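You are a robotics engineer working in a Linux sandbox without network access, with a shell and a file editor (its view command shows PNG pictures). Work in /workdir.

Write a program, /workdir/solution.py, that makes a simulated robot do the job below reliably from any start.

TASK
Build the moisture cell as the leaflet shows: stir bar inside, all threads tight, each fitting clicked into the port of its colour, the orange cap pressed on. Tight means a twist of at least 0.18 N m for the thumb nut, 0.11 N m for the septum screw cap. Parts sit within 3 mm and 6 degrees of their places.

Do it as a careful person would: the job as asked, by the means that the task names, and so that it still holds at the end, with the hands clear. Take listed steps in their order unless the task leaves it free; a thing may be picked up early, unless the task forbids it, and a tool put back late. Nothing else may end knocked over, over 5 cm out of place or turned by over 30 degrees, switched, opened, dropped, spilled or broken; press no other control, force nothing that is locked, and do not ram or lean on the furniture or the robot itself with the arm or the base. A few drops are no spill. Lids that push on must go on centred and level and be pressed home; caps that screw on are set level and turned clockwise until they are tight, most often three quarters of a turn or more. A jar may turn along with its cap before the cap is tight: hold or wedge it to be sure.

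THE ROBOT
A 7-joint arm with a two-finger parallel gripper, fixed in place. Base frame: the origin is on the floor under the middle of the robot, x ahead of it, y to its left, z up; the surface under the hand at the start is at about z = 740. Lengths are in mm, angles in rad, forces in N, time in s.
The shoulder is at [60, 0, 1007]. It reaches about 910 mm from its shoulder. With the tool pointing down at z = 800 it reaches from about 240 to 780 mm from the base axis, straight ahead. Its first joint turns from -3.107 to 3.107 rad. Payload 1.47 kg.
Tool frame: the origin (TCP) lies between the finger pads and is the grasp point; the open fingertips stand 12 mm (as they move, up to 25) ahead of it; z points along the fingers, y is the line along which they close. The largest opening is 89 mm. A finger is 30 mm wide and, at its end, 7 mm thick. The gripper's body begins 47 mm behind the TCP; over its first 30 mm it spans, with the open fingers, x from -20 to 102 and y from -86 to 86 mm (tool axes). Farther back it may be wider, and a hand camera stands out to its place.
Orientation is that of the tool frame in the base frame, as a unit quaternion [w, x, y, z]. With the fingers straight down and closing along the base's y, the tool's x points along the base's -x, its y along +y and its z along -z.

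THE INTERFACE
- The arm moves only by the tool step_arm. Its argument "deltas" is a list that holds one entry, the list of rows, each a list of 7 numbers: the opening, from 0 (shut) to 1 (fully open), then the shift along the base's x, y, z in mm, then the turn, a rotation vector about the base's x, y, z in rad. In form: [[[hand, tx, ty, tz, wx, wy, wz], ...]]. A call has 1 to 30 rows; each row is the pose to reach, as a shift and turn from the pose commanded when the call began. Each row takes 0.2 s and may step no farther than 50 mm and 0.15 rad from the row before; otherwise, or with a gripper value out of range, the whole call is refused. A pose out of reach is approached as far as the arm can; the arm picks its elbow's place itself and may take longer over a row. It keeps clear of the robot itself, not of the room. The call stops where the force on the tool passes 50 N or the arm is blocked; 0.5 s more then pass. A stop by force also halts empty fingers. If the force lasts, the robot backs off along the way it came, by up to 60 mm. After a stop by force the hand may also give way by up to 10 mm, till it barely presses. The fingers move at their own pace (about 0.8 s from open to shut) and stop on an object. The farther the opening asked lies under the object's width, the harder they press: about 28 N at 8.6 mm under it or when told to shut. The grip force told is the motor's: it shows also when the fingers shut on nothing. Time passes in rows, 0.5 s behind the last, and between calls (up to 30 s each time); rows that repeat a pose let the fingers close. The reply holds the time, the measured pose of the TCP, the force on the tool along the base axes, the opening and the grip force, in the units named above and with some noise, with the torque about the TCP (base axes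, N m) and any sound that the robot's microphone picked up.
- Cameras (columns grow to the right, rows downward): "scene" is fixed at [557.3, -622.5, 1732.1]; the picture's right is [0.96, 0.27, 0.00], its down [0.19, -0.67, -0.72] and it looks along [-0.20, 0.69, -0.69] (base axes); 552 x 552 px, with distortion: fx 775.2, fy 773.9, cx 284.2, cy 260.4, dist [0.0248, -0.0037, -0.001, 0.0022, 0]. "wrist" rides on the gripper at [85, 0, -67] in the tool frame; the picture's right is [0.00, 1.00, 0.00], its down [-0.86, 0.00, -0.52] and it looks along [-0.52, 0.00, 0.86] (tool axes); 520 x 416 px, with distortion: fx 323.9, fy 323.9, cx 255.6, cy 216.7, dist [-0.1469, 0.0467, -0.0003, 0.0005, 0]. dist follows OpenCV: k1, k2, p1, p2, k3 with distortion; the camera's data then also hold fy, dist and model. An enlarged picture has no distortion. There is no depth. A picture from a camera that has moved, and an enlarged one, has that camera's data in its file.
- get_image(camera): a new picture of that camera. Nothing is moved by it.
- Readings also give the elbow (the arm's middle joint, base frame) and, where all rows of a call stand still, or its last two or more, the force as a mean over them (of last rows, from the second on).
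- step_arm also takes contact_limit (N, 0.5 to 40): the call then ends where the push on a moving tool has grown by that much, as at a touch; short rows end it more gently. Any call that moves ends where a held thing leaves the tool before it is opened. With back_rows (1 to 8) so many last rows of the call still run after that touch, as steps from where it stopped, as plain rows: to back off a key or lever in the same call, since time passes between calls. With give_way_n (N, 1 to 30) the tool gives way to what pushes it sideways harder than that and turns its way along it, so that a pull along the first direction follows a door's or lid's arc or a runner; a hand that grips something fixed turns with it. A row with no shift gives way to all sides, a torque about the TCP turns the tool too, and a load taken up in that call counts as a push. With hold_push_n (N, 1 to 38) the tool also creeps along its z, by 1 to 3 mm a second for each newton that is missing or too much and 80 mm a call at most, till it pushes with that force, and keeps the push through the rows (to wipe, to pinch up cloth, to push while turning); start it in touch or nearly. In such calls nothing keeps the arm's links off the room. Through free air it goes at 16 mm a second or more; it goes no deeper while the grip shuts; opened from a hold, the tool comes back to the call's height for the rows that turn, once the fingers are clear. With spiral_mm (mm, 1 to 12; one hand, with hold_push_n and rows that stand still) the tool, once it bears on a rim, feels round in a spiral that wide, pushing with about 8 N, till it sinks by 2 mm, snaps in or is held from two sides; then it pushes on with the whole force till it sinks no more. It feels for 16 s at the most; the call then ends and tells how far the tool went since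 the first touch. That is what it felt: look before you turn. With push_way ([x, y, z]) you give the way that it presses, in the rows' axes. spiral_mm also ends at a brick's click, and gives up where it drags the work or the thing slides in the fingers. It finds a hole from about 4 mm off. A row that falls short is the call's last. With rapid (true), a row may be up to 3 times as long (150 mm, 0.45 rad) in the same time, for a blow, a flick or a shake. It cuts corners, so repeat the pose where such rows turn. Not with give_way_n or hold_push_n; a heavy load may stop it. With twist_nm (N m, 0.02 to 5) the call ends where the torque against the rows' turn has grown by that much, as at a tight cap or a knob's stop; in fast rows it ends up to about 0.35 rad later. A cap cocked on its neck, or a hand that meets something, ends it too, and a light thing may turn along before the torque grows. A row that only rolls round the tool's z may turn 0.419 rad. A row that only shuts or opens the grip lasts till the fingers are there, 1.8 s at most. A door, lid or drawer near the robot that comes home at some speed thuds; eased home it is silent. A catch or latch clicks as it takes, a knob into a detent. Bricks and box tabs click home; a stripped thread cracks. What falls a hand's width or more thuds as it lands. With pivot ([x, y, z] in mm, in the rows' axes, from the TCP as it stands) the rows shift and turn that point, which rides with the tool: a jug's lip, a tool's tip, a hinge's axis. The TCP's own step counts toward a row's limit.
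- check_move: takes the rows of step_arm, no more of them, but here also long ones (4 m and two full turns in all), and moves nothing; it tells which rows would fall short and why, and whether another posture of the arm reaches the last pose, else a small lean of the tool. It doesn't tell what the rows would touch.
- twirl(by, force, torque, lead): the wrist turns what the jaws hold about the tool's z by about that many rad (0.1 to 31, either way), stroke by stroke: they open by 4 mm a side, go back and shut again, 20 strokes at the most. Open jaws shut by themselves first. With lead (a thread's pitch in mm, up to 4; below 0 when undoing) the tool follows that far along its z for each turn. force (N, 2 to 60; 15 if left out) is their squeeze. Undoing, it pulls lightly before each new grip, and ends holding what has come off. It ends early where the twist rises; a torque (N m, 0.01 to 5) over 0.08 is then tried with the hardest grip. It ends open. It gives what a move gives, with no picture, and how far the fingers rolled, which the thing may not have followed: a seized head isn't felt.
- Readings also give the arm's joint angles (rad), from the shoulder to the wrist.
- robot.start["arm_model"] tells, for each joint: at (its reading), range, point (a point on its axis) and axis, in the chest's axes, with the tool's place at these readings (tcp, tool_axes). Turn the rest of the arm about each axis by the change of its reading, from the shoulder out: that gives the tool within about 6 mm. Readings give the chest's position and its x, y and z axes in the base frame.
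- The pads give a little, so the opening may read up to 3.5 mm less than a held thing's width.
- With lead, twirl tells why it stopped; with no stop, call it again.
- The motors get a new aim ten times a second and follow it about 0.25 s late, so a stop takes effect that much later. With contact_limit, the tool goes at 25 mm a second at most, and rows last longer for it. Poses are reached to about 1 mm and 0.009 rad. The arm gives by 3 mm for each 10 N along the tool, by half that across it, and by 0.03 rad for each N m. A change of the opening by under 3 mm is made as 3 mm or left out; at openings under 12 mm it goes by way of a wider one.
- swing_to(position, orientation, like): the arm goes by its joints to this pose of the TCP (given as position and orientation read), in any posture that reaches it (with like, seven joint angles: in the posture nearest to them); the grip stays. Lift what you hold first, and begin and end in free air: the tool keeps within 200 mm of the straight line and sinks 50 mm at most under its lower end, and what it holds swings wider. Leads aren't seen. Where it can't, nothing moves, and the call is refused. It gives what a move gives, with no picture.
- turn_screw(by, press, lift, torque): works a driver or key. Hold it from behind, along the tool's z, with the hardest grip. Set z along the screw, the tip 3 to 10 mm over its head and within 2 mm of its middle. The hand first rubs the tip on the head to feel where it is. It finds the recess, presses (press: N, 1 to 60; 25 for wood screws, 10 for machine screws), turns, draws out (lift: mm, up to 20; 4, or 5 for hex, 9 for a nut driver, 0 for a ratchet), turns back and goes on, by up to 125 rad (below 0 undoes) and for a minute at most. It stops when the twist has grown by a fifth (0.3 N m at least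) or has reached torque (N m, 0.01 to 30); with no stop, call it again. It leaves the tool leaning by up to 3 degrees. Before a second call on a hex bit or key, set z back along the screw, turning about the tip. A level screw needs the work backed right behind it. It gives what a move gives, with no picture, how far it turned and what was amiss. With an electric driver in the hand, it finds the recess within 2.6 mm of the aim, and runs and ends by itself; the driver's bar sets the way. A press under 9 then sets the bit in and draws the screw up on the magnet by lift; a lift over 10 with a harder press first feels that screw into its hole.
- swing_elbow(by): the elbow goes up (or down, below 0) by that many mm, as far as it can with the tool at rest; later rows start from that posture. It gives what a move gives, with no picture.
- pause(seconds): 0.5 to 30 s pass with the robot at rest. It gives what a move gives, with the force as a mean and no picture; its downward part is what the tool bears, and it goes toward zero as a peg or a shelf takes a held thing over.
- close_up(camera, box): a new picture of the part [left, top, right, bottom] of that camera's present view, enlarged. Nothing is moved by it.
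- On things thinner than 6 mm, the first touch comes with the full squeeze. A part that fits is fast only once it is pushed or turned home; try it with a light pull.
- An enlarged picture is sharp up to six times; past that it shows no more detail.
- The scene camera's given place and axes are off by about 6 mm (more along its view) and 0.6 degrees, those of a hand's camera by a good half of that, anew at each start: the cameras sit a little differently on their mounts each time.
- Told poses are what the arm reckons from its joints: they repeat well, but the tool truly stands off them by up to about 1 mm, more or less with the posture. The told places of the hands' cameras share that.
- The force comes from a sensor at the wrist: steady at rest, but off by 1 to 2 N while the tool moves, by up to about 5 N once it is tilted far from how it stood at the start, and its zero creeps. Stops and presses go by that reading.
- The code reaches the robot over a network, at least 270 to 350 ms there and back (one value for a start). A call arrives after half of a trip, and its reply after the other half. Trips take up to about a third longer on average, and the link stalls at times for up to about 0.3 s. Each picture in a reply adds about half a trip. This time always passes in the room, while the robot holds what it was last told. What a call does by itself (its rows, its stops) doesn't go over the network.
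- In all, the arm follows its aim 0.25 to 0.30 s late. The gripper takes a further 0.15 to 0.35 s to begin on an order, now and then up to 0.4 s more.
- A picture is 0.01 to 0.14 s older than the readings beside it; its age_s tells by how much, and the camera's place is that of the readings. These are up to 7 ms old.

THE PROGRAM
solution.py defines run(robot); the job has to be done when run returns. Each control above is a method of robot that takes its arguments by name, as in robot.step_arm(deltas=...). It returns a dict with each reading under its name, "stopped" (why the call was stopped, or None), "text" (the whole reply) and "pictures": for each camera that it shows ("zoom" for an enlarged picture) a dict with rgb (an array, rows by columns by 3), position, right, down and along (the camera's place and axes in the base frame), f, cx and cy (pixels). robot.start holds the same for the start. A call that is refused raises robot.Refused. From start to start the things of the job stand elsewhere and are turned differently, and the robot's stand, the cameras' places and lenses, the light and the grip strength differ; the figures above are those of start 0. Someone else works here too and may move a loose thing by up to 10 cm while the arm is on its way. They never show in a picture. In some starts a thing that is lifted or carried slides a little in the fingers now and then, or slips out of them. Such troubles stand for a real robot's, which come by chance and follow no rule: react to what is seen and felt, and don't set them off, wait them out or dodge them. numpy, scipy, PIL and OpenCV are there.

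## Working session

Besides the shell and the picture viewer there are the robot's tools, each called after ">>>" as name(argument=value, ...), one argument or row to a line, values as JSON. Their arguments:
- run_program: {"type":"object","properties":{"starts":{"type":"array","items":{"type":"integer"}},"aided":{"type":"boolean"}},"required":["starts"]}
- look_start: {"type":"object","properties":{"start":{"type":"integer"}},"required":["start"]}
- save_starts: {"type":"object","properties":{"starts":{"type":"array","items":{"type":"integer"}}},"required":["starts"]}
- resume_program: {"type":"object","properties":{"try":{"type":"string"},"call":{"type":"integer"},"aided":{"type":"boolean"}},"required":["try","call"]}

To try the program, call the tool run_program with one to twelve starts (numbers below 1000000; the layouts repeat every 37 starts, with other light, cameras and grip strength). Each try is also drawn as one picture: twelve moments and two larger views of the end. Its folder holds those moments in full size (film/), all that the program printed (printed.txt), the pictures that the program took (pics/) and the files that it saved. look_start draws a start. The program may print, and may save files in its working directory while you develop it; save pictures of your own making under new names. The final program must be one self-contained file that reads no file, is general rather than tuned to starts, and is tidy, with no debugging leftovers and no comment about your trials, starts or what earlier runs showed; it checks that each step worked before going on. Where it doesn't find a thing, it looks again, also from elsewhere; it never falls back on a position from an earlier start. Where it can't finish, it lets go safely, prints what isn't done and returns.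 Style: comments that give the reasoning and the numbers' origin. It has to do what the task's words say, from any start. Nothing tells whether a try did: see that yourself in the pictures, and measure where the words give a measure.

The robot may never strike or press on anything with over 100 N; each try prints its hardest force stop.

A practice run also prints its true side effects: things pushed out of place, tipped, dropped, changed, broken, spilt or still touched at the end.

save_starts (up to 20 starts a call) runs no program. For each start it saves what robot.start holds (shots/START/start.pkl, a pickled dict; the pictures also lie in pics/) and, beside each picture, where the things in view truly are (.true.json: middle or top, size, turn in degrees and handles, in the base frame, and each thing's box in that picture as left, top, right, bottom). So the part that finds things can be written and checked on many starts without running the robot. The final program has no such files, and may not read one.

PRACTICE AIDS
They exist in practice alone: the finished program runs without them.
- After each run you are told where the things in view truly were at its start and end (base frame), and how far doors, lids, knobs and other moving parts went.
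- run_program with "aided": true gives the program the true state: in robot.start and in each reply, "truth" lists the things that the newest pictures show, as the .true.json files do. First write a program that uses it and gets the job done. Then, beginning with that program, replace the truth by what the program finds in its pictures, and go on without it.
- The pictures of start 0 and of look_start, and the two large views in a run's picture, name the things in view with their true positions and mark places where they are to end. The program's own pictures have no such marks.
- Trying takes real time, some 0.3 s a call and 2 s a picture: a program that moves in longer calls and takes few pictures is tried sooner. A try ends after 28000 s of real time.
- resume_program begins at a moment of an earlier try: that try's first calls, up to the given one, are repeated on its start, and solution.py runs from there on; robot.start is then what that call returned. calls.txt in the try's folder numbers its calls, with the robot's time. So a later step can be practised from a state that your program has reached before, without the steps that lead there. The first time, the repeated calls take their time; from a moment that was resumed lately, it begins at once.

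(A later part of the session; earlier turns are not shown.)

```bash
cd /workdir; cat src/10_geometry* src/30_kit*
```

```text
import contextlib
import functools
import itertools
import math

import cv2
import numpy as np
from scipy import linalg, ndimage
from scipy.spatial.transform import Rotation

EX, EY, UP = np.eye(3)


# ---------------------------------------------------------------- geometry

def unit(v):
    v = np.asarray(v, float)
    return v / np.maximum(np.linalg.norm(v, axis=-1, keepdims=True), 1e-12)


def norm(v):
    return float(np.linalg.norm(v))


def wrap(angle):
    return (angle + math.pi) % (2 * math.pi) - math.pi


def turn(rotvec):
    return cv2.Rodrigues(np.asarray(rotvec, float))[0]


def rotvec_of(R):
    return Rotation.from_matrix(R).as_rotvec()


def heading(angle):
    return np.array([math.cos(angle), math.sin(angle), 0.0])


def bearing(v):
    return math.atan2(v[1], v[0])


def angle_between(a, b):
    return math.atan2(norm(np.cross(a, b)), float(np.dot(a, b)))


def shortest_turn(a, b):
    """The smallest rotation that takes direction a to direction b."""
    return turn(unit(np.cross(a, b)) * angle_between(a, b))


class Pose:
    """A rigid placement: R holds the frame's axes as columns, p is its origin."""

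    def __init__(self, p=(0, 0, 0), R=None):
        self.p = np.array(p, float)
        self.R = np.eye(3) if R is None else np.array(R, float)

    def __call__(self, points):
        return np.asarray(points, float) @ self.R.T + self.p

    def __mul__(self, other):
        return Pose(self(other.p), self.R @ other.R)

    def local(self, points):
        return (np.asarray(points, float) - self.p) @ self.R

    def inverse(self):
        return Pose(-self.p @ self.R, self.R.T)

    def shifted(self, shift):
        return Pose(self.p + shift, self.R)

    def turned(self, R, about):
        return Pose(about + R @ (self.p - about), R @ self.R)

    @property
    def axis(self):
        return self.R[:, 2]

    @property
    def yaw(self):
        return bearing(self.R[:, 0])


def upright(p, yaw=0.0):
    return Pose(p, turn(UP * yaw))


class Lathe:
    """A solid of revolution about its z: outer and inner outlines as (height, radius), rising.

    A clear one hides nothing; on a smooth one the bends of the outline don't show as rims."""

    def __init__(self, outer, inner=None, at=(0, 0, 0), clear=False, smooth=False):
        self.outer = np.array(outer, float)
        self.inner = None if inner is None else np.array(inner, float)
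        self.at = np.array(at, float)
        self.clear, self.smooth = clear, smooth
        self.low, self.high = self.outer[0, 0], self.outer[-1, 0]
        self.radius = self.outer[:, 1].max()
        through = inner is not None and self.inner[0, 0] == self.low and self.inner[-1, 0] == self.high
        self.bore = self.inner[:, 1].min() if through else -np.inf

    def edges(self, eye, spacing):
        """Points and tangents of the rims and of the flanks that the eye sees edge-on."""
        eye = eye - self.at
        points, tangents = [], []
        for h, r in [*(self.outer[[0, -1]] if self.smooth else self.outer), *(() if self.inner is None else self.inner)]:
            n = int(np.clip(2 * math.pi * r / spacing, 12, 120))
            a = (np.arange(n) + 0.5) * 2 * math.pi / n
            points.append(np.column_stack([r * np.cos(a), r * np.sin(a), np.full(n, h)]))
            tangents.append(np.column_stack([-np.sin(a), np.cos(a), np.zeros(n)]))
        for (h0, r0), (h1, r1) in zip(self.outer, self.outer[1:]):
            if h1 - h0 < 2.5 and not self.smooth:
                continue
            cosine = (r0 + (r1 - r0) / (h1 - h0) * (eye[2] - h0)) / max(math.hypot(*eye[:2]), 1e-6)
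            if abs(cosine) < 1:
                n = int(np.clip((h1 - h0) / spacing, 2, 40))
                for side in (-1, 1):
                    out = heading(bearing(eye) + side * math.acos(cosine))
                    a, b = out * r0 + UP * h0, out * r1 + UP * h1
                    points.append(a + np.outer((np.arange(n) + 0.5) / n, b - a))
                    tangents.append(np.tile(unit(b - a), (n, 1)))
        return np.vstack(points) + self.at, np.vstack(tangents)

    def holds(self, points, margin):
        q = points - self.at
        h, r = q[..., 2], np.hypot(q[..., 0], q[..., 1])
        inside = (h > self.low + margin) & (h < self.high - margin)
        inside &= r < np.interp(h, *self.outer.T) - margin
        if self.inner is not None:
            inside &= r > np.interp(h, *self.inner.T, left=-1, right=-1) + margin
        return inside

    def distance(self, points):
        """Distance to the stack of cylinders that enclose the outer outline, less a bore right through."""
        q = points - self.at
        h, r = q[..., 2], np.hypot(q[..., 0], q[..., 1])
        best = np.full(h.shape, np.inf)
        for (h0, r0), (h1, r1) in zip(self.outer, self.outer[1:]):
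            if h1 > h0:
                a, b = np.maximum(r - max(r0, r1), self.bore - r), np.maximum(h0 - h, h - h1)
                best = np.minimum(best, np.hypot(np.maximum(a, 0), np.maximum(b, 0))
                                  + np.minimum(np.maximum(a, b), 0))
        return best

    def extent(self, way):
        """How far it reaches in a direction."""
        return float((self.outer @ [way[2], math.hypot(*way[:2])]).max() + self.at @ way)

    def corners(self):
        r = self.radius
        return np.array(list(itertools.product((-r, r), (-r, r), (self.low, self.high)))) + self.at


class Block:
    """A box, given by its spans along x, y and z."""
    clear = False

    def __init__(self, x, y, z):
        self.spans = np.array([sorted(x), sorted(y), sorted(z)], float)
        self.middle = self.spans.mean(1)
        self.half = (self.spans[:, 1] - self.spans[:, 0]) / 2

    def edges(self, eye, spacing):
        points, tangents = [], []
        for k in range(3):
            i, j = (k + 1) % 3, (k + 2) % 3
            n = int(min(2 * self.half[k] / spacing, 40))
            for a, b in itertools.product(self.spans[i], self.spans[j]):
                line = np.zeros((n, 3))
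                line[:, k] = self.spans[k, 0] + (np.arange(n) + 0.5) / max(n, 1) * 2 * self.half[k]
                line[:, i], line[:, j] = a, b
                points.append(line)
                tangents.append(np.tile(np.eye(3)[k], (n, 1)))
        return np.vstack(points), np.vstack(tangents)

    def holds(self, points, margin):
        return (np.abs(points - self.middle) < self.half - margin).all(-1)

    def distance(self, points):
        d = np.abs(points - self.middle) - self.half
        return np.linalg.norm(np.maximum(d, 0), axis=-1) + np.minimum(d.max(-1), 0)

    def extent(self, way):
        return float(self.middle @ way + self.half @ np.abs(way))

    def corners(self):
        return np.array(list(itertools.product(*self.spans)))


def hidden(points, eye, solids):
    """Which of the points an opaque solid hides from the eye (all in the solids' frame)."""
    rays = unit(eye - points)
    covered = np.zeros(len(points), bool)
    for solid in solids:
        if solid.clear:
            continue
        # Walk each ray only over the stretch where it crosses the solid's bounding box.
        corners = solid.corners()
        with np.errstate(divide='ignore', invalid='ignore'):
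            a, b = (corners[0] - points) / rays, (corners[-1] - points) / rays
        enter = np.maximum(np.nanmax(np.minimum(a, b), axis=1), 0.3)
        leave = np.minimum(np.nanmin(np.maximum(a, b), axis=1), np.linalg.norm(eye - points, axis=1))
        k = np.flatnonzero((leave > enter) & ~covered)
        if len(k):
            share = np.linspace(0, 1, 40) ** 1.5
            steps = enter[k, None] + (leave - enter)[k, None] * share
            covered[k] = solid.holds(points[k, None] + steps[..., None] * rays[k, None], 0.05).any(1)
    return covered


def outline(solids, pose, eye, spacing):
    """The edge points and tangents of a thing, in its own frame, that it doesn't hide itself."""
    own_eye = pose.local(eye)
    points, tangents = (np.vstack(column) for column in zip(*(solid.edges(own_eye, spacing) for solid in solids)))
    keep = ~hidden(points, own_eye, solids)
    return points[keep], tangents[keep]


# ---------------------------------------------------------------- the kit
# Sizes are in mm, measured on the parts in calibrated close-ups. A part's z is its axis and
# its origin the middle of the end that is lowest in the finished cell.

class Kind:
    """A sort of thing.

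    bands: its coloured faces, the most telling colour first.
    grip: width, lowest and highest point of the stretch that the pads may take.
    rests: the ways in which it is looked for on the bench.
    period: the turn about its axis after which it looks the same; 0 if it is round."""

    def __init__(self, name, solids, bands=(), grip=None, rests=('upright',), period=0.0):
        self.name, self.solids, self.grip, self.rests, self.period = name, solids, grip, rests, period
        self.skin = [np.concatenate(column) for column in zip(*bands)]
        corners = np.vstack([solid.corners() for solid in solids])
        self.hull = Block(*zip(corners.min(0), corners.max(0)))
        self.middle = self.hull.middle
        self.height = corners[:, 2].max()
        self.radius = np.abs(corners[:, :2]).max()
        self.size = norm(self.hull.half)

    def extent(self, way):
        return max(solid.extent(way) for solid in self.solids)

    def placed(self, middle, R):
        return Pose(middle - R @ self.middle, R)


class Thing:
    """One object in the room; its pose is None while its place is unknown."""

    def __init__(self, kind, pose=None):
        self.kind, self.pose = kind, pose

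    @property
    def middle(self):
        return self.pose(self.kind.middle)


def band(colour, first, last, at=(0, 0, 0)):
    """Spots of one colour on a round face that runs between two (height, radius)."""
    rings = np.linspace(first, last, 2 + int(math.dist(first, last) / 9))
    spots = np.array([heading(a) * r + UP * h + at for h, r in rings for a in np.arange(10) * math.pi / 5])
    return np.full(len(spots), colour), spots


def mark(h, r, x=0.0, y=0.0):
    """A circle that shows in pictures but hides nothing: the rim of a hole."""
    return Lathe([(h, r)], at=(x, y, 0), clear=True)


def stand(name, half_length, height, hole, hole_places):
    solids = [Block((-half_length, half_length), (-28, 28), (0, 3)),
              Block((-half_length, half_length), (-20, 20), (3, height))]
    bands = [band('pale', (height, 12), (height, 15), EX * x) for x in (18 - half_length, half_length - 18)]
    return Kind(name, solids + [mark(height, hole, x) for x in hole_places], bands, period=math.pi)


PLUG = [(0, 3.3), (2, 5), (9, 5), (11, 5), (16, 5)]
PLUG_LENGTH = 16.0


def fitting(name, colour, tail=0.0, tail_radius=0.0, nub=False):
    """A ribbed head (16 across, 34 long) over a plug with a black ring, and a tail under that."""
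    shape = PLUG + [(16, 8.05), (49, 8.05), (50, 7.1)] + ([(50, 4), (56, 4)] if nub else [])
    shape = ([(0, tail_radius), (tail, tail_radius)] if tail else []) + [(h + tail, r) for h, r in shape]
    bands = [band(colour, (tail + 19, 8.05), (tail + 47, 8.05)),
             band('light', (tail + 56, 2), (tail + 56, 1)) if nub else band(colour, (tail + 50, 5), (tail + 50, 2))]
    rests = ('racked', 'lying') if tail else ('lying', 'upright', 'inverted')
    return Kind(name, [Lathe(shape)], bands, (16.1, tail + 16, tail + 49), rests)


STUDS = [np.array([x, 20.0, 0.0]) for x in (-64, 64)]
BASE_TOP, STUD_SHOULDER, STUD_TOP = 35.0, 110.0, 129.2
BASE_SINK = 0.5  # a fit of the ring and the studs puts the base this much higher than a touch does
BASE_MARKS = [Lathe([(BASE_TOP, 33.9), (45.5, 33.9)], [(BASE_TOP, 28.9), (43.5, 28.9), (45.5, 30.9)])] + [
    Lathe([(BASE_TOP, 5.95), (STUD_SHOULDER, 5.95), (STUD_SHOULDER, 2.95), (STUD_TOP - 1, 2.95), (STUD_TOP, 2)],
          at=stud) for stud in STUDS]
BASE = Kind('base', [Block((-85, 85), (-60, 60), (0, BASE_TOP - BASE_SINK)), Block((-107, 107), (-11, 11), (0, 3))]
            + [Lathe([(3, 5), (4.5, 5)], at=EX * x) for x in (-97.5, 97.5)] + BASE_MARKS, [band('blue', (45, 31), (45, 32))], period=2 * math.pi)

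# The five ports stand on a circle of 28 mm, counter-clockwise from the side of the stud holes.
LID_TOP, PORT_TOP, NECK_TOP = 10.0, 18.0, 28.0
PORTS = {colour: heading(math.radians(90 + 72 * k)) * 28
         for k, colour in enumerate(('orange', 'black', 'green', 'yellow', 'blue'))}
LID = Kind('lid', [Block((-78, 78), (-50, 50), (0, LID_TOP)),
                   Lathe([(LID_TOP, 8), (NECK_TOP - 1, 8), (NECK_TOP, 7)], [(NECK_TOP - 1.2, 4.25), (NECK_TOP, 5.6)])]
           + [Lathe([(LID_TOP, 8.35), (PORT_TOP, 8.35)], [(PORT_TOP - 1.5, 5.05), (PORT_TOP, 6.65)], port)
              for port in PORTS.values()]
           + [mark(LID_TOP, 3.5, *stud[:2]) for stud in STUDS],
           [band(colour, (PORT_TOP, 7), (PORT_TOP, 7.2), PORTS[colour])
            for colour in ('green', 'yellow', 'blue', 'orange', 'black')],
           (16, PORT_TOP - 0.2, NECK_TOP - 1), period=2 * math.pi)

GLASS_FLOOR = 4.0
ANY_WAY = ('upright', 'inverted', 'lying')
# The tilt of the axis in each rest. A tipped glass or septum rests on the edge of its foot and on its shoulder.
TILTS = {'upright': 0, 'racked': 0, 'tipped': 1.16, 'lying': math.pi / 2, 'inverted': math.pi}
# What shows through the glass is bent, so it counts as opaque; the rim at 49.7 is its blue line.
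GLASS = Kind('glass cell', [Lathe([(0, 27), (16, 27), (34.2, 42), (49.7, 42), (72, 42)],
                                  [(6, 23.5), (17.8, 23.5), (34, 38.5), (72, 38.5)])],
             (), (84, 42.8, 72), ANY_WAY + ('tipped',))
GLASS_FOOT = (54, 0, 16)  # a second grip, for a glass that stands on its rim
# Many a bright edge looks like the bar, so the darker ground on all its sides counts as well.
BAR_GROUND = np.array([(0, y, h) for y in (-9, 9) for h in np.linspace(-3, 28, 7)] + [(0, 0, -6), (0, 0, 31)] * 3)
BAR = Kind('stir bar', [Lathe([(0.1, 1), (1.2, 2.9), (4, 4), (21, 4), (23.8, 2.9), (24.9, 1)], smooth=True)],
           [band('white', (3.5, 4), (21.5, 4)), (np.full(len(BAR_GROUND), 'dim'), BAR_GROUND)], (8, 3, 22), ('lying',))
RING = Kind('seal ring', [Lathe([(0, 46.5), (12, 46.5)], [(0, 43), (9, 43), (9, 38), (12, 38)])],
            [band('brick', (12, 41), (12, 44))], (11.6, 4.8, 12))
NUT = Kind('thumb nut', [Lathe([(0, 7.75), (5, 7.75), (5, 13.05), (16, 13.05)], [(0, 3.3), (16, 3.3)])],
           [band('dark', (16, 10.5), (16, 6)), band('black', (7, 13.05), (14, 13.05)),
            band('dark', (5, 9), (5, 11))], (26.2, 6.8, 16), ANY_WAY)
SEPTUM = Kind('septum', [Lathe([(0, 3.5), (0.7, 4.2), (8, 4.2), (8, 7.5), (16, 7.5), (17, 6.5)])],
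              [band('red', (10, 7.5), (15, 7.5)), band('red', (17, 5), (17, 2)), band('red', (2, 4.2), (7, 4.2))],
              (15, 8, 16), ANY_WAY + ('tipped',))
SCREW_CAP = Kind('septum screw cap', [Lathe([(0, 12), (20.5, 12)], [(0, 8.5), (18, 8.5), (18, 4), (20.5, 4)])],
                 [band('light', (20.5, 9.5), (20.5, 6.5)), band('grey', (3, 12), (18, 12)),
                  band('black', (20.5, 2), (20.5, 1))], (24.2, 3.8, 20.5), ANY_WAY)
TUBE = Kind('drying tube', [Lathe(PLUG + [(16, 10.5), (32, 10.5), (66, 10.35)]), mark(66, 8.55)],
            [band('orange', (19, 10.5), (29, 10.5)), band('light', (36, 10.35), (62, 10.35))],
            (20.8, 16, 66), ('lying', 'upright', 'inverted'))
SIEVE = Kind('sieve cartridge', [Lathe([(0.8, 8), (5.8, 8), (51.8, 8), (56.8, 8)])],
             [band('tan', (9, 8), (49, 8)), band('tan', (56.8, 5.5), (56.8, 2))], (16, 46.5, 57), ('upright', 'lying'))
CAP = Kind('orange cap', [Lathe([(0, 13.5), (25, 13.5)]), mark(0, 10.7)],
           [band('orange', (3, 13.5), (22, 13.5)), band('orange', (25, 9), (25, 3)), band('orange', (0, 12), (0, 12.2))],
           (27, 3.8, 25), ANY_WAY)
STOPPER = fitting('port stopper', 'yellow')
ELECTRODE = fitting('electrode', 'black', 36, 3, nub=True)
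DRAIN = fitting('drain tube', 'green', 36, 2)
DOSER = fitting('dosing tip', 'blue', 36, 2)

# In the order in which they are looked for: what is found can't be mistaken for a later, plainer part.
PARTS = [LID, RING, DRAIN, DOSER, ELECTRODE, STOPPER, TUBE, CAP, SIEVE, SEPTUM, GLASS, NUT, NUT, SCREW_CAP, BAR]

RACK_TOP = 64.0
STANDS = [stand('rack', 81, RACK_TOP, 8, ()), stand('stopper stand', 66, 28, 5.65, (-30, 30)),
          stand('septum stand', 56, 14, 4.8, (-25, 25)), stand('sieve stand', 28.5, 26, 8.75, (0,))]

# The leaflet is a board 420 wide whose top leans 145 back at a height of 265; its origin is the
# middle of its foot. As an obstacle it is a flight of steps that encloses the board and its prop.
LEAFLET_LEAN = Pose((0, 0, 0), turn(-EX * math.atan2(145, 265)))
LEAFLET_FACE = [Block((-210.5, 210.5), (0, 1), (0, 302))]
LEAFLET = Kind('leaflet', [Block((-212, 212), (h * 145 / 265 - 2, 192), (0, h + 19)) for h in range(0, 265, 19)])
```

```bash
cd /workdir; cat src/40_arm* src/50_bench*
```

```text
# ---------------------------------------------------------------- the arm

FULL_OPEN = 89.0


class Trouble(Exception):
    """A step went wrong in a way that a fresh attempt may mend."""


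def tips_ahead(width):
    """How far the fingertips stand ahead of the TCP: they swing on 55 mm links, from 12 to 25."""
    return math.sqrt(55 ** 2 - (width / 2 - 8.9) ** 2) - 30


def tool_down(p, yaw, pitch=0.0):
    """Fingers down, the camera's side towards `yaw`; a pitch swings the fingers towards that side."""
    return Pose(p, np.column_stack([heading(yaw), heading(yaw - math.pi / 2), -UP]) @ turn(EY * pitch))


def finger_solids(width):
    tip = tips_ahead(width)
    return [block for side in (-1, 1) for block in (
        Block((-16.5, 16.5), (side * width / 2, side * (width / 2 + 9)), (tip - 45, tip)),
        Block((-16.5, 16.5), (side * (width / 2 + 6), side * (width / 2 + 16)), (tip - 62, tip - 14)),
        Block((-14, 14), (side * (width / 2 + 6), side * (width / 2 + 40)), (tip - 72, tip - 48)))]


def lattice(x, y, z, spacing):
    """Points on the faces of a box."""
    axes = [np.linspace(a, b, max(2, math.ceil(abs(b - a) / spacing) + 1)) for a, b in (x, y, z)]
    points = np.array(list(itertools.product(*axes)))
    return points[((points == points[0]) | (points == points[-1])).any(1)]


# Body, camera, camera bracket and the box on the far side, in tool axes.
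HAND_BODY = [((-21, 21), (-50, 50), (-85, -47)), ((-34, 34), (-50, 50), (-155, -95)), ((68, 108), (-15, 15), (-100, -54)),
             ((35, 68), (-7, 7), (-140, -100)), ((-64, -30), (-21, 21), (-137, -82))]


@functools.cache
def hand_points(width, tight=False):
    """Points on the hand at an opening (whole mm), each with the room that it needs round it.

    For tight places the margins are smaller, and the points closer so that no stud slips between them."""
    tip, points, room = tips_ahead(width), [], []
    for rise in (0, 3, 7, 12, 18, 25, 33, 42, 52, 61):
        # A finger is 7 mm thick at its end and thickens towards its joint; its corners are rounded.
        half = 12.5 if rise == 0 else 15.5
        ring = lattice((-half, half), (width / 2, width / 2 + 7 + 0.42 * rise), (0, 0), 4.5)[::2]
        ring = ring[(np.abs(ring[:, 0]) == half) | (ring[:, 1] == ring[0, 1]) | (ring[:, 1] == ring[-1, 1])
                    | (rise == 0)]
        points.append(ring + UP * (tip - rise))
        room.append(np.full(len(ring), (0.5 + 0.05 * rise) * (0.4 if tight else 1)))
    joint, elbow = np.array([0, width / 2 + 33, tip - 61]), np.array([0, 58 + 0.33 * width, -52 - 0.3 * width])
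    link = np.array([joint + (elbow - joint) * t + EX * x for t in np.linspace(0, 1, 6) for x in (-8, 0, 8)])
    finger = np.vstack(points + [link])
    room = np.concatenate(room + [np.full(len(link), 5.0 if tight else 7.0)])
    body = np.vstack([lattice(*spans, 7.5 if tight else 13) for spans in HAND_BODY])
    return (np.vstack([finger, finger * [1, -1, 1], body]),
            np.concatenate([room, room, np.full(len(body), 3.0 if tight else 7.0)]))


class Linkage:
    """The arm's joints as robot.start describes them; all methods take many postures at once."""

    def __init__(self, start):
        model, chest = start['arm_model'], np.array(start['chest position'])
        self.at = np.array(model['at'])
        self.low, self.high = np.array(model['range']).T
        self.points, self.axes = np.array(model['point']) + chest, unit(model['axis'])
        self.tool = Pose(model['tcp'] + chest, Rotation.from_matrix(np.transpose(model['tool_axes'])).as_matrix())
        self.shoulder = self.points[1]
        # Past these bends the hand would come near the forearm.
        self.low[5], self.high[5] = max(self.low[5], -1.5), min(self.high[5], 2.3)
        self.shunned = []  # postures to which the robot has refused to swing

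    def forward(self, q):
        """Tool axes and places, and the joints' points and axes."""
        R, p = np.tile(np.eye(3), (len(q), 1, 1)), np.zeros((len(q), 3))
        points, axes = [], []
        for k, (point, axis) in enumerate(zip(self.points, self.axes)):
            points.append(R @ point + p)
            axes.append(R @ axis)
            K, a = np.cross(np.eye(3), axis), (q[:, k] - self.at[k])[:, None, None]
            R = R @ (np.eye(3) + np.sin(a) * K + (1 - np.cos(a)) * (K @ K))
            p = points[-1] - R @ point
        return R @ self.tool.R, R @ self.tool.p + p, np.stack(points, 1), np.stack(axes, 1)

    def inverse(self, poses, seed=None):
        """Elbow-up postures for tool poses, and how awkward each is (infinite if out of reach)."""
        want_R, want_p = np.array([pose.R for pose in poses]), np.array([pose.p for pose in poses])
        if seed is None:
            wrist = want_p - 240 * want_R[:, :, 2] - self.shoulder
            q = np.tile([0, 0, 0, 1.7, 0, 1.3, 0.0], (len(poses), 1))
            q[:, 0] = np.arctan2(wrist[:, 1], wrist[:, 0])
            # Roll the hand as it would be rolled after standing the wanted pose upright.
            level = [shortest_turn(pose.axis, -UP) @ pose.R[:, 0] for pose in poses]
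            q[:, 6] = wrap(q[:, 0] - [bearing(x) for x in level])
            q[:, 5] -= 1.2 * (want_R[:, :2, 2] * unit(wrist[:, :2])).sum(1)
        else:
            q = np.tile(np.array(seed, float), (len(poses), 1))
        for k in range(45):
            q = np.clip(q, self.low + 0.06, self.high - 0.06)
            R, p, points, axes = self.forward(q)
            # Lengths count in units of 300 mm, to weigh about as much as angles.
            miss = np.hstack([(want_p - p) / 300, Rotation.from_matrix(want_R @ R.transpose(0, 2, 1)).as_rotvec()])
            J = np.concatenate([np.cross(axes, p[:, None] - points) / 300, axes], 2).transpose(0, 2, 1)
            wish = (np.maximum(self.low + 0.35 - q, 0) - np.maximum(q - self.high + 0.35, 0)) * 0.8
            if seed is None:
                wish[:, 2] -= 0.25 * q[:, 2]
            wish *= k < 35
            grown = J @ J.transpose(0, 2, 1) + np.eye(6) * (0.02 if k < 12 else 0.001)
            step = wish + (J.transpose(0, 2, 1) @ np.linalg.solve(grown, miss[..., None] - J @ wish[..., None]))[..., 0]
            q = q + step * np.minimum(1, 0.4 / np.maximum(np.abs(step).max(1, keepdims=True), 1e-9))
        room = np.minimum(q - self.low, self.high - q).min(1)
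        weakest = np.linalg.svd(J, compute_uv=False)[:, -1]
        # Awkward are joints near their ends, a stretched arm, and an elbow far back where no camera sees it.
        awkward = (8 * np.maximum(0.4 - room, 0) + 25 * np.maximum(0.22 - weakest, 0) + 0.3 * q[:, 2] ** 2
                   + 0.2 * q[:, 4] ** 2 + 6 * np.maximum(-0.55 - q[:, 1], 0))
        for posture in self.shunned:
            awkward += 6 * (np.abs(q - posture)[:, :6].max(1) < 0.25)
        return q, np.where((np.abs(miss).max(1) < 1e-3) & (room > 0.05) & (q[:, 3] > 0.6), awkward, np.inf)

    def pose(self, q):
        R, p, _, _ = self.forward(np.array([q]))
        return Pose(p[0], R[0])

    def give(self, q):
        """How far (mm, rad) the tool yields to each N and N m: as the robot's data say, and by another
        1.2 mrad for each N m on a joint. The joints' share sends a tool that is pushed up outward as well."""
        R, p, points, axes = (a[0] for a in self.forward(np.array([q])))
        J = np.hstack([np.cross(axes, p - points) / 1000, axes]).T
        wrist = linalg.block_diag(R @ np.diag([0.15, 0.15, 0.3]) @ R.T, 0.03 * np.eye(3))
        return wrist + np.diag([1.2] * 3 + [0.0012] * 3) @ J @ J.T

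    def limbs(self, q):
        """Balls that enclose the wrist, the forearm and the elbow: centres and radii."""
        R, p, points, _ = (a[0] for a in self.forward(np.array([q])))
        wrist = [p - R[:, 2] * back for back in (170, 210, 250)]
        forearm = np.linspace(points[5], points[3], 8)
        return np.vstack([wrist, forearm]), np.array([52] * 3 + [62, 62] + [75] * 6)


class Arm:
    """The robot's controls in terms of poses."""

    def __init__(self, robot):
        self.robot, self.reading = robot, robot.start
        self.linkage = Linkage(robot.start)
        self.opening = min(FULL_OPEN, self.reading['width'] + 0.5)
        self.lens = View(robot.start['pictures']['wrist'])
        self.camera_in_tool = self.linkage.tool.inverse() * self.lens.told
        self.mount = Pose()
        self.zero = np.zeros(6)
        self.clicked = False  # whether a click has been heard since this was last reset

    def call(self, control, **arguments):
        try:
            reply = getattr(self.robot, control)(**arguments)
        except self.robot.Refused as refusal:
            raise Trouble(f'{control} was refused: {refusal}') from refusal
        if 'position' in reply:
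            self.reading = reply
        self.clicked |= any(line.startswith('heard') and ('snap' in line or 'click' in line)
                            for line in reply['text'].splitlines())
        return reply

    @property
    def pose(self):
        w, x, y, z = self.reading['orientation']
        return Pose(self.reading['position'], Rotation.from_quat([x, y, z, w]).as_matrix())

    @property
    def posture(self):
        return np.array(self.reading['joint angles'])

    @property
    def width(self):
        return self.reading['width']

    @property
    def wrench(self):
        """Force and torque on the tool, over what the sensor read when it was last known to be free."""
        return np.array([*self.reading.get('mean force', self.reading['wrist_force']), *self.reading['torque']]) - self.zero

    def tare(self):
        self.zero = self.zero + self.wrench

    def rows(self, steps, **options):
        """Runs rows of (shift, turn) from the commanded pose; gives why it stopped, or None."""
        hand = self.opening / FULL_OPEN
        return self.call('step_arm', deltas=[[[hand, *map(float, step)] for step in steps]], **options)['stopped']

    def shift(self, shift, rotvec=(0, 0, 0), stride=30.0, **options):
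        """A straight move by so much, `stride` mm a row."""
        move = np.concatenate([shift, rotvec])
        count = max(1, math.ceil(norm(shift) / stride), math.ceil(norm(rotvec) / 0.12))
        for first in range(0, count, 30):
            stopped = self.rows([move * (k + 1) / count for k in range(min(30, count - first))], **options)
            if stopped:
                return stopped
        return None

    def move(self, pose, stride=30.0, **options):
        now = self.pose
        return self.shift(pose.p - now.p, rotvec_of(pose.R @ now.R.T), stride, **options)

    def settle(self, pose, point=(0, 0, 0), within=0.4):
        """Nudges the tool till a point that rides with it stands over its place.

        Each move ends some 0.3 mm off at random, so small misses are averaged rather than chased."""
        for count in (2, 3, 4):
            miss = pose(point) - self.pose(point)
            if norm(miss * [1, 1, 0.4]) < within * count / 2:
                break
            self.shift(miss if norm(miss) > 1.4 else miss / count)

    def bear(self, force, point):
        """Moves the commanded pose so that the tool pushes straight down through a point with a force."""
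        wanted = force * np.concatenate([UP, np.cross(point - self.pose.p, UP) / 1000])
        move = self.linkage.give(self.posture) @ (self.wrench - wanted)
        self.shift(move[:3], move[3:], stride=4.0)

    def grip(self, opening):
        self.opening = float(np.clip(opening, 0, FULL_OPEN))
        self.rows(np.zeros((2, 6)))

    def swing(self, q, splits=2):
        """Goes to a posture by the joints. A refused swing is halved: its way may have sagged too far."""
        pose = self.linkage.pose(q)
        x, y, z, w = Rotation.from_matrix(pose.R).as_quat().tolist()
        try:
            return self.call('swing_to', position=pose.p.tolist(), orientation=[w, x, y, z], like=q.tolist())['stopped']
        except Trouble:
            if not splits:
                self.linkage.shunned.append(q)
                raise
        return self.swing((self.posture + q) / 2, splits - 1) or self.swing(q, splits - 1)

    def camera_at(self, tool):
        return tool * self.camera_in_tool * self.mount

    def viewpoint(self, point, distance, yaw, pitch=0.0):
        """The tool pose that has a point on the camera's axis, at a distance."""
        camera = self.camera_at(tool_down((0, 0, 0), yaw, pitch))
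        return tool_down(point - camera.axis * distance - camera.p, yaw, pitch)

    def look(self, points=None, border=0.0):
        """A picture of the hand camera, enlarged to frame some points with a border (mm) if given."""
        if points is None:
            picture = self.call('get_image', camera='wrist')['pictures']['wrist']
        else:
            camera, size = self.camera_at(self.pose), self.lens.size
            pixels = self.lens.project(np.atleast_2d(points), camera)
            pad = border * self.lens.focal[0] / max(camera.local(np.atleast_2d(points))[:, 2].mean(), 50)
            # Beyond six times an enlargement shows no more detail.
            half = size / 2 * np.clip(((np.ptp(pixels, axis=0) + 2 * pad) / size).max(), 1 / 6, 1)
            centre = np.clip((pixels.min(0) + pixels.max(0)) / 2, half, size - half)
            box = np.round([*(centre - half), *(centre + half)]).astype(int).tolist()
            picture = self.call('close_up', camera='wrist', box=box)['pictures']['zoom']
        # The camera's told place and the tool's differ by a millimetre or so; all is reckoned from the tool's.
        view = View(picture)
        view.tool = Pose(self.pose.p, view.told.R @ self.camera_in_tool.R.T)
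        view.told = view.tool * self.camera_in_tool
        view.camera = view.told * self.mount
        view.fingers = [(finger_solids(self.width), view.tool)]
        return view


# ---------------------------------------------------------------- the bench and moving over it

BENCH_LEVEL = 740.0


@functools.cache
def husk(kind):
    """Points on the outside of a part, for keeping it clear of other things while it is carried."""
    return np.vstack([solid.edges(np.array([1e4, 0, 0]), 6)[0] for solid in kind.solids])


class Bench:
    """What is known to stand where."""

    def __init__(self, shoulder):
        self.level = BENCH_LEVEL
        self.base, self.leaflet = Thing(BASE), Thing(LEAFLET)
        self.stands = [Thing(kind) for kind in STANDS]
        self.parts = [Thing(kind) for kind in PARTS]
        self.column = Thing(Kind('robot', [Lathe([(-400, 100), (80, 100)])]), Pose(shoulder))

    def things(self):
        every = [self.base, self.leaflet, self.column, *self.stands, *self.parts]
        return [thing for thing in every if thing.pose is not None]

    def part(self, kind):
        return next(thing for thing in self.parts if thing.kind is kind)

    def gaps(self, points, need, skip=(), enough=40.0):
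        """The gaps between balls (centres, radii) and all things but those to skip, up to `enough`."""
        need = np.broadcast_to(need, points.shape[:-1]).ravel()
        cloud = points.reshape(-1, 3)
        gaps = np.full(len(cloud), float(enough))
        for thing in self.things():
            if thing in skip:
                continue
            reach = thing.kind.size + need.max() + enough
            k = np.flatnonzero(np.abs(cloud[:, 0] - thing.middle[0]) < reach)
            k = k[np.abs(cloud[k, 1] - thing.middle[1]) < reach]
            if len(k):
                own = thing.pose.local(cloud[k])
                near = thing.kind.hull.distance(own) - need[k] < gaps[k]
                k, own = k[near], own[near]
            for solid in thing.kind.solids if len(k) else ():
                gaps[k] = np.minimum(gaps[k], solid.distance(own) - need[k])
        return gaps.reshape(points.shape[:-1])

    def room(self, points, need, skip=()):
        return float(self.gaps(points, need, skip).min())

    def shapes(self, skip=()):
        return [(thing.kind.solids, thing.pose) for thing in self.things() if thing not in skip]

    def screens(self, eye, point, radius, skip=()):
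        """The things that may hide a ball from the eye."""
        line, need = np.linspace(point, eye, 40), np.linspace(radius, 0, 40) + 5
        return [(thing.kind.solids, thing.pose) for thing in self.things() if thing not in skip
                and (thing.kind.hull.distance(thing.pose.local(line)) < need).any()]

    def clearance(self, kind, pose):
        """How high over the bench the lowest point of a part is."""
        return pose.p[2] - kind.extent(-pose.R[2]) - self.level

    def resting(self, kind, rest, point, yaw):
        """The pose of a thing that rests on the bench, or in the rack, with its middle over a point."""
        R = turn(UP * yaw) @ turn(EY * TILTS[rest])
        origin = RACK_TOP - kind.grip[1] if rest == 'racked' else 0 if rest == 'upright' else kind.extent(-R[2])
        return kind.placed([*point[:2], self.level + origin + R[2] @ kind.middle], R)


class Pilot:
    """Takes the hand, and what it carries, from place to place without touching anything."""

    def __init__(self, arm, bench):
        self.arm, self.bench, self.linkage = arm, bench, arm.linkage
        self.carried, self.seat = None, None  # the thing in the hand, and its pose in tool axes
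        self.blocked = []  # tool poses on the way to which the hand has met something unforeseen

    def gap(self, tool, q=None, width=None):
        """The least gap between the arm, with its load, and the bench or anything on it."""
        points, need = hand_points(round(self.arm.width if width is None else width))
        if self.carried:
            load = self.seat(husk(self.carried.kind))
            points, need = np.vstack([points, load]), np.concatenate([need, np.zeros(len(load))])
        points = tool(points)
        gap = min(self.bench.room(points, need, (self.carried,)), np.min(points[:, 2] - need) - self.bench.level)
        return gap if q is None else min(gap, self.limb_gap(q))

    def limb_gap(self, q):
        points, need = self.linkage.limbs(q)
        return min(self.bench.room(points, need, (self.carried, self.bench.column)),
                   np.min(points[:, 2] - need) - self.bench.level)

    def clear_way(self, a, b, margin):
        """Whether the straight way between two postures keeps a margin (mm) all along."""
        # No point of the hand moves by more than these many mm for each radian of a joint.
        length = np.abs(b - a) @ [800, 800, 500, 600, 250, 280, 130]
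        return all(self.gap(self.linkage.pose(q), q) >= margin
                   for q in np.linspace(a, b, math.ceil(length / 45) + 2))

    def raised(self, q, lift):
        """The posture with the tool lifted, and drawn in if it is far out; None if there is none."""
        tool = self.linkage.pose(q)
        inward = unit((self.linkage.shoulder - tool.p) * [1, 1, 0])
        postures, awkward = self.linkage.inverse([tool.shifted(UP * lift + inward * pull) for pull in (0, 50, 110)], q)
        return next((posture for posture, cost in zip(postures, awkward) if cost < np.inf), None)

    def headroom(self, tool, margin, width=None):
        """How far the tool has to rise to have a margin all round."""
        return next((lift for lift in range(0, 200, 15) if self.gap(tool.shifted(UP * lift), None, width) >= margin), 0)

    def rise(self, lift):
        if lift and (stopped := self.arm.shift(UP * lift)):
            raise Trouble(f'the hand stopped on its way up ({stopped})')

    def set_jaws(self, opening):
        """Opens or shuts the empty fingers, higher up if they have no room for that here."""
        self.rise(max(self.headroom(self.arm.pose, 8, width) for width in np.linspace(self.arm.width, opening, 4)))
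        self.arm.grip(opening)

    def travel(self, goal, posture):
        """Rises straight up till it is clear, swings over, and sinks straight down to the goal.

        It ends in the posture for the goal that is nearest to the one given."""
        arm = self.arm
        (posture,), _ = self.linkage.inverse([goal], posture)
        if norm(self.linkage.pose(posture).p - goal.p) > 3:
            raise Trouble('a pose is out of reach')
        self.rise(self.headroom(arm.pose, 24))
        drop = self.headroom(goal, 24)
        start, end = arm.posture, self.raised(posture, drop) if drop else posture
        for a, b in itertools.pairwise(self.route(start, posture if end is None else end)):
            # Short swings stay near the way that was checked.
            count = math.ceil(np.max(np.abs(b - a) / [0.9, 0.8, 1.0, 1.0, 1.5, 1.2, 3.2]))
            for q in np.linspace(a, b, count + 1)[1:]:
                if stopped := arm.swing(q):
                    raise Trouble(f'the arm stopped on its way ({stopped})')
        if norm(goal.p - arm.pose.p) > 2 and (stopped := arm.move(goal)):
            raise Trouble(f'the hand stopped on its way down ({stopped})')

    def route(self, start, end):
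        """Postures from start to end between which the arm can swing freely."""
        margin = min(20, *(self.gap(self.linkage.pose(q), q) - 3 for q in (start, end)))
        lifts = (0, 70, 140, 240)
        lifted = functools.cache(lambda k, lift: self.raised((start, end)[k], lift))
        for first, last in sorted(itertools.product(lifts, lifts), key=sum):
            stops = [start] + [lifted(k, lift) for k, lift in enumerate((first, last)) if lift] + [end]
            if all(q is not None for q in stops) and all(
                    self.clear_way(a, b, margin) for a, b in itertools.pairwise(stops)):
                return stops
        raise Trouble('no clear way was found')

    def go_to_any(self, poses):
        """Goes to the easiest of some tool poses, the earlier ones preferred; tells if one was reached."""
        postures, awkward = self.linkage.inverse(poses)
        for k in np.argsort(awkward + 0.4 * np.arange(len(poses))):
            if awkward[k] < 5 and self.gap(poses[k], postures[k]) > 15:
                with contextlib.suppress(Trouble):
                    self.travel(poses[k], postures[k])
                    return True
        return False
```

```bash
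cd /workdir; cat src/70_grasps*
```

```text
# ---------------------------------------------------------------- choosing a grasp

SPINS = np.arange(24) * math.pi / 12
RISES = (1.2, 4.2, 5.4)  # heights for the fingertips: over the bench, over a stand's foot, over the base's bolts
RING_WALL = 40.7  # a flat pad bridges 3 mm of the ring's inside, so the jaws' middle lies on this radius


def leans(pose):
    """Whether a part lies or slants, rather than standing on one of its ends."""
    return abs(pose.axis[2]) < 0.94


def spun(kind, pose):
    """Poses that can't be told from this one; a leaning part's have their y level, for the jaws to close along."""
    if kind.period:
        return [pose]
    if not leans(pose):
        return [pose * upright((0, 0, 0), spin) for spin in SPINS]
    level = unit(np.cross(UP, pose.axis))
    poses = [Pose(pose.p, np.column_stack([np.cross(y, pose.axis), y, pose.axis])) for y in (level, -level)]
    return poses + [p * Pose(2 * kind.middle, turn(EY * math.pi)) for p in poses if kind in (BAR, SIEVE)]


class Hold:
    """A way to take a part: the tool's pose in the part's frame, and the width between the pads."""

    def __init__(self, tool, width, cost):
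        self.tool, self.width, self.cost = tool, width, cost

    @property
    def coaxial(self):
        return self.tool.axis[2] < -0.999 and norm(self.tool.p[:2]) < 0.5


def pinches(kind, grip, start, end, depth=0.0):
    """Holds across a part's axis that suit the poses at both ends of a move, the best first.

    Each is given by the tool's tilt against that axis and by the place of the fingertips' middle.
    At the end these may reach farther down than usual by `depth`."""
    width, low, high = grip
    stretch = np.outer(np.arange(low + 0.5, high), UP)
    tips = np.array([(side, 0, h) for side in range(-15, 16) for h in np.arange(low - 12, high + 12)], float)
    holds = []
    for tilt in np.arange(-16, 16) * math.pi / 16:
        R = tool_down((0, 0, 0), 0, tilt).R
        fits, cost = np.ones(len(tips), bool), 0.0
        for pose, steepest, extra in ((start, 1.2, 0), (end, 1.6, depth)):
            up = pose.axis[2] if leans(pose) and kind is not LID else np.sign(pose.axis[2])
            down = np.array([math.copysign(math.sqrt(1 - up ** 2), tilt), 0, -up])
            # The lower corner of the fingertips stays 1.2 mm off the bench, or off what the part goes into.
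            floor, lean = -low if up == 1 else kind.extent(down), angle_between(R[:, 2], down)
            fits &= (tips @ down + 14 * abs(R[:, 0] @ down) <= floor + extra - 1.2) & (lean < steepest)
            cost += 0.8 * lean ** 2 + 0.5 * (lean > 0.1)
        across, _, ahead = np.moveaxis((stretch - tips[fits, None]) @ R, -1, 0)
        # The pads' flat is 26 wide and 36 long; the longer their line of touch, the surer the hold.
        touch = (np.abs(across) < 13) & (ahead < 0) & (ahead > -36)
        length = np.maximum(touch.sum(1), 0.1)
        cost = cost + 14 / length + 0.07 * np.abs((across * touch).sum(1) / length) + 0.01 * (ahead < -25).sum(1)
        taken = set()
        for tip, price in sorted(zip(tips[fits][length >= 4], cost[length >= 4]), key=lambda pair: pair[1]):
            cell = round(tip[0] / 5), (tip[2] - low) // 5
            if cell not in taken:
                taken.add(cell)
                holds.append(Hold(Pose(tip - R[:, 2] * tips_ahead(width), R), width, price))
    if kind is RING:
        holds = [Hold(hold.tool.shifted(EY * y), width, hold.cost) for hold in holds for y in (RING_WALL, -RING_WALL)
                 if abs(hold.tool(UP * tips_ahead(width))[0]) < 9]
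    if kind is GLASS:  # it is large enough to meet the gripper's body
        points = hand_points(width + 4, True)[0]
        holds = [hold for hold in holds if kind.solids[0].distance(hold.tool(points)).min() > 1]
    if kind is LID:
        holds = [Hold(upright((0, 0, 0), spin) * hold.tool, width, hold.cost) for hold in holds for spin in SPINS]
    return sorted(holds, key=lambda hold: hold.cost)


def end_holds(kind):
    """Holds on the two ends of a part that lies where the fingers don't fit beside it.

    The jaws may close askew, as long as the line between the two touches stays in the pads' friction cone."""
    points, holds = husk(kind), []
    for askew in (0, 0.2, -0.2, 0.35, -0.35):
        frame = turn(EX * askew)
        along = points @ frame[:, 2]
        first, last = (points[np.abs(along - end) < 0.3].mean(0) * [0, 1, 1] for end in (along.min(), along.max()))
        width, middle = np.ptp(along), (first + last) / 2
        if width > FULL_OPEN - 10 or angle_between(last - first, frame[:, 2]) > 0.3:
            continue
        for way, lean, side, rise in itertools.product((1, -1), (0, 0.25, -0.25), (0, 5, -5, 10, -10), RISES):
            R = frame @ np.column_stack([way * EY, way * UP, EX]) @ turn(EY * lean)
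            tip = middle + frame @ [kind.radius - rise - 14 * abs(math.sin(lean)), side, 0]
            depth = (tip - middle) @ R[:, 2]
            if depth > 2.5:
                cost = 2 + 0.08 * abs(side) + 8 / depth + 2 * abs(askew)
                holds.append(Hold(Pose(tip - R[:, 2] * tips_ahead(width), R), width, cost))
    return holds


class Approach:
    """The hand at one end of a move: the part's pose as it is spun for that, the posture and the opening."""

    def __init__(self, pose=None, posture=None, opening=0.0, cost=math.inf):
        self.pose, self.posture, self.opening, self.cost = pose, posture, opening, cost


class Site:
    """One end of a move: a part's pose, the things that the hand may come near there, and the gaps
    beside each pad that are tried, the widest first."""

    def __init__(self, pilot, kind, pose, skip, spares):
        self.pilot, self.pose, self.poses, self.skip, self.spares = pilot, pose, spun(kind, pose), skip, spares
        self.reached = {}
        self.tight = False  # whether the hand makes do with smaller margins

    def postures(self, hold):
        """Postures and their awkwardness for each spin; holds with one tilt differ too little to matter."""
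        key = hold.tool.R.round(2).tobytes(), round(hold.tool.p[1] / 30)
        if key not in self.reached:
            self.reached[key] = self.pilot.linkage.inverse([pose * hold.tool for pose in self.poses])
        return self.reached[key]

    def over_bench(self, tools, opening):
        """At which of some tool poses the whole hand stays over the bench."""
        points, need = hand_points(round(opening), self.tight)
        return np.array([np.min(tool(points)[:, 2] - need) for tool in tools]) > self.pilot.bench.level - 0.5

    def tightness(self, tools, opening):
        """The price of coming straight down to each tool pose: infinite where the hand would touch."""
        bench, (points, need) = self.pilot.bench, hand_points(round(opening), self.tight)
        points = np.array([tool(points) for tool in tools])
        gap = np.where(self.over_bench(tools, opening), 5.0, -1.0)
        for other in self.pilot.blocked:
            gap[[norm(tool.p - other.p) < 7 and np.abs(tool.R - other.R).max() < 0.15 for tool in tools]] = -1
        for lift in (0, 4, 20, 45):
            free = gap > 0
            if free.any():
                found = bench.gaps(points[free] + UP * lift, need, self.skip, 5).min(1)
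                # What lies just under the fingertips does no harm, so only a touch counts at the very end.
                gap[free] = np.minimum(gap[free], found if lift else np.where(found > 0, 5, -1))
        return np.where(gap > 0, 0.12 * (5 - gap) ** 2, np.inf)

    def approach(self, hold, budget=12.0):
        """The cheapest approach with a hold; its cost is infinite if none is within the budget."""
        tools, (postures, awkward) = [pose * hold.tool for pose in self.poses], self.postures(hold)
        best = Approach()
        for spare in self.spares:
            opening, costs = min(hold.width + 2 * spare, FULL_OPEN), awkward + 0.2 * (self.spares[0] - spare)
            worth = np.flatnonzero(costs < min(budget, best.cost - 0.1))
            if len(worth):
                costs[worth] += self.tightness([tools[k] for k in worth], opening)
            for k in sorted(worth[costs[worth] < min(budget, best.cost)], key=costs.__getitem__):
                (posture,), (exact,) = self.pilot.linkage.inverse([tools[k]], postures[k])
                if exact < awkward[k] + 1.5 and self.pilot.limb_gap(posture) > 0:
                    best = Approach(self.poses[k], posture, opening, costs[k])
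                    break
        return best


def source(pilot, thing):
    return Site(pilot, thing.kind, thing.pose, (thing,), (7, 5, 3.5))


def destination(pilot, thing, goal, hosts=()):
    return Site(pilot, thing.kind, goal, (thing, *hosts), (5, 3.2))


def best_hold(holds, start, end, budget=12.0):
    """The cheapest of some holds that works at both sites, with the approach at the first; or None."""
    best = None
    for hold in holds:
        if hold.cost > budget:
            break
        if hold.cost + start.postures(hold)[1].min() + end.postures(hold)[1].min() < budget:
            cost = hold.cost + end.approach(hold, budget - hold.cost).cost
            taking = start.approach(hold, budget - cost) if cost < budget else Approach()
            if taking.pose:
                best, budget = (hold, taking), cost + taking.cost - 0.25  # only a clear gain is worth more search
    return best


def holds_for(kind, pose, goal):
    """The holds with which a part may be built in: threads are turned about the tool's axis, and the soft ring
    keeps its shape only between upright pads."""
    holds = pinches(kind, kind.grip, pose, goal)
    if kind in (NUT, SCREW_CAP):
        return [hold for hold in holds if hold.coaxial]
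    return [hold for hold in holds if kind is not RING or hold.tool.axis[2] < -0.999]


def free_spots(pilot, finder, thing):
    """Points on the bench in easy reach that have much room round them, the best first."""
    bench, shoulder = pilot.bench, pilot.linkage.shoulder * [1, 1, 0]
    points = np.array([shoulder + heading(a) * r + UP * (bench.level + 10)
                       for r in range(380, 661, 20) for a in np.arange(0, 2 * math.pi, 20 / r)])
    points = points[[finder.inside(point) > thing.kind.radius + 50 for point in points]]
    room = bench.gaps(points, 0, (thing,), 130)
    merit = room - 0.05 * np.linalg.norm(points - thing.middle, axis=1) - 0.1 * np.abs(
        np.linalg.norm((points - shoulder)[:, :2], axis=1) - 500)
    spots = []
    for k in np.argsort(-merit):
        if room[k] > norm(thing.kind.hull.half[:2]) + 25 and all(norm(points[k] - spot) > 110 for spot in spots):
            spots.append(points[k])
    return spots[:4]


def ways_out(pilot, thing, rest, tight=False, fall=0.0):
    """Holds, each with its approach, by which a part can be lifted and let go `fall` mm over such a rest on the
    bench; the best first."""
    kind, start = thing.kind, source(pilot, thing)
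    start.tight = tight
    end = destination(pilot, thing, pilot.bench.resting(kind, rest, (0, 0), 0).shifted(UP * fall))
    grip = GLASS_FOOT if kind is GLASS and thing.pose.axis[2] < -0.7 else kind.grip
    holds = pinches(kind, grip, thing.pose, end.pose, fall + grip[1] * (rest == 'upright'))
    if rest == 'lying' and abs(thing.pose.axis[2]) < 0.5:
        holds += end_holds(kind)
    ways, budget = [], 14.0
    for hold in sorted(holds, key=lambda hold: hold.cost):
        if hold.cost < budget and end.over_bench([pose * hold.tool for pose in end.poses[:4]], hold.width + 6).any():
            if (taking := start.approach(hold, budget - hold.cost)).pose:
                ways.append((hold, taking))
                budget = min(budget, hold.cost + taking.cost + 1.5)
    return sorted(ways, key=lambda way: way[0].cost + way[1].cost)


def parking_rests(thing):
    """How a part may be put down. One that is upside down has to be laid on its side first."""
    kind, up = thing.kind, thing.pose.axis[2]
    if kind in (RING, LID):
        return ('upright',)
    stands = kind.rests[0] == 'upright' and up > (-0.7 if kind in (GLASS, NUT, SCREW_CAP) else 0.7)
    return ('upright', 'lying') if stands else ('lying',)


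def parking(pilot, finder, thing):
    """The approach to a pose on the open bench from which a part is easy to take, with the hold and the
    approach that lift it from where it is; or None."""
    for rest, fall, tight in itertools.product(parking_rests(thing), (0, 6, 12), (False, True)):
        # Fingers that turn a squat part over can't set it quite down, so they let it go a little over the bench.
        if fall and abs(angle_between(thing.pose.axis, UP) - TILTS[rest]) < 0.7:
            continue
        ways = ways_out(pilot, thing, rest, tight, fall)[:8]
        for spot in free_spots(pilot, finder, thing) if ways else ():
            # A lying part is easiest to stand up when its lower end points away from the robot.
            inward = bearing(pilot.linkage.shoulder - spot)
            for yaw in inward + np.array([0, 0.7, -0.7, 1.4, -1.4]) if rest == 'lying' else [thing.pose.yaw]:
                pose = pilot.bench.resting(thing.kind, rest, spot, yaw).shifted(UP * fall)
                end = destination(pilot, thing, pose)
                for hold, taking in ways:
                    if (placing := end.approach(hold, 2.5)).pose:
                        return placing, hold, taking
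    return None


def slides(pilot, finder, thing):
    """Shifts by which a part can be slid over the bench without meeting anything, into the most room first."""
    bench, points, ranked = pilot.bench, thing.pose(husk(thing.kind)), []
    touching = min(bench.room(points, 0, (thing,)), 0) - 0.7
    # A lying part has to be pushed nearly along its axis, or it would roll away.
    ways = [(bearing(thing.pose.axis) + end + askew, abs(askew)) for end in (0, math.pi)
            for askew in np.linspace(-0.6, 0.6, 13)] if leans(thing.pose) else [(spin, 0) for spin in SPINS]
    ways += [(bench.base.pose.yaw + spin, 0.7) for spin in SPINS[::6]]
    for (yaw, askew), distance in itertools.product(ways, (30, 50, 70, 100)):
        shift = heading(yaw) * distance
        path = np.array([points + shift * share for share in np.linspace(0, 1, distance // 4)])
        if bench.room(path, 0, (thing,)) > touching and finder.inside(thing.middle + shift) > 40:
            gaps = bench.gaps(path[-1], 0, (thing,), 30)
            ranked.append((0.1 * distance + 10 * askew - gaps.mean() - gaps.min() / 2, shift))
    return [shift for _, shift in sorted(ranked, key=lambda pair: pair[0])]


def pushers(pilot, thing, way):
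    """Poses of the shut fingers from which a finger's back meets a part low down when they move along a way."""
    points, across, hand = thing.pose(husk(thing.kind)), np.cross(UP, way), hand_points(0)[0]
    # A finger's back slopes by 0.4 rad. Unless it is rolled upright, it meets a standing part at the top and tips it.
    for roll, lean, facing in itertools.product((0, 0.45) if leans(thing.pose) else (0.45, 0), (0, 0.2, -0.2), (1, -1)):
        R = turn(-across * roll) @ tool_down((0, 0, 0), bearing(way) + facing * math.pi / 2, lean).R
        nose = way + UP * (roll - 0.4)
        rear = points[points @ nose < np.min(points @ nose) + 2].mean(0)
        for side, rise in itertools.product((0, 5, -5, 9, -9, 12, -12), RISES):
            tip = rear + across * side
            tip[2] = pilot.bench.level + rise + 14 * abs(math.sin(lean)) + 7 * math.sin(roll)
            if (rear - tip) @ R[:, 2] > -1:
                continue
            for back in range(12, 60, 4):
                tool = Pose(tip - way * back - R[:, 2] * tips_ahead(0), R)
                own = thing.pose.local(np.vstack([tool(hand) + UP * lift for lift in (0, 20, 45)]))
                if min(solid.distance(own).min() for solid in thing.kind.solids) > 3:
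                    yield tool
                    break


def shoving(pilot, finder, thing):
    """For a part that no grasp can reach: the tool pose of the shut fingers just behind it, its posture, and the
    shift that pushes the part into the open; or None."""
    site, hopeless = source(pilot, thing), set()
    site.tight = True
    for shift in slides(pilot, finder, thing):
        way = round(bearing(shift), 2)
        if way in hopeless:
            continue
        hopeless.add(way)
        for tool in pushers(pilot, thing, unit(shift)):
            if site.tightness([tool], 0)[0] < np.inf:
                hopeless.discard(way)
                tools = [tool.shifted(shift * share) for share in np.linspace(0, 1, 6)]
                if site.tightness(tools, 0).max() < np.inf:
                    postures, awkward = pilot.linkage.inverse(tools)
                    if awkward.max() < 5 and all(pilot.limb_gap(posture) > 0 for posture in postures):
                        return tool, postures[0], shift
    return None
```

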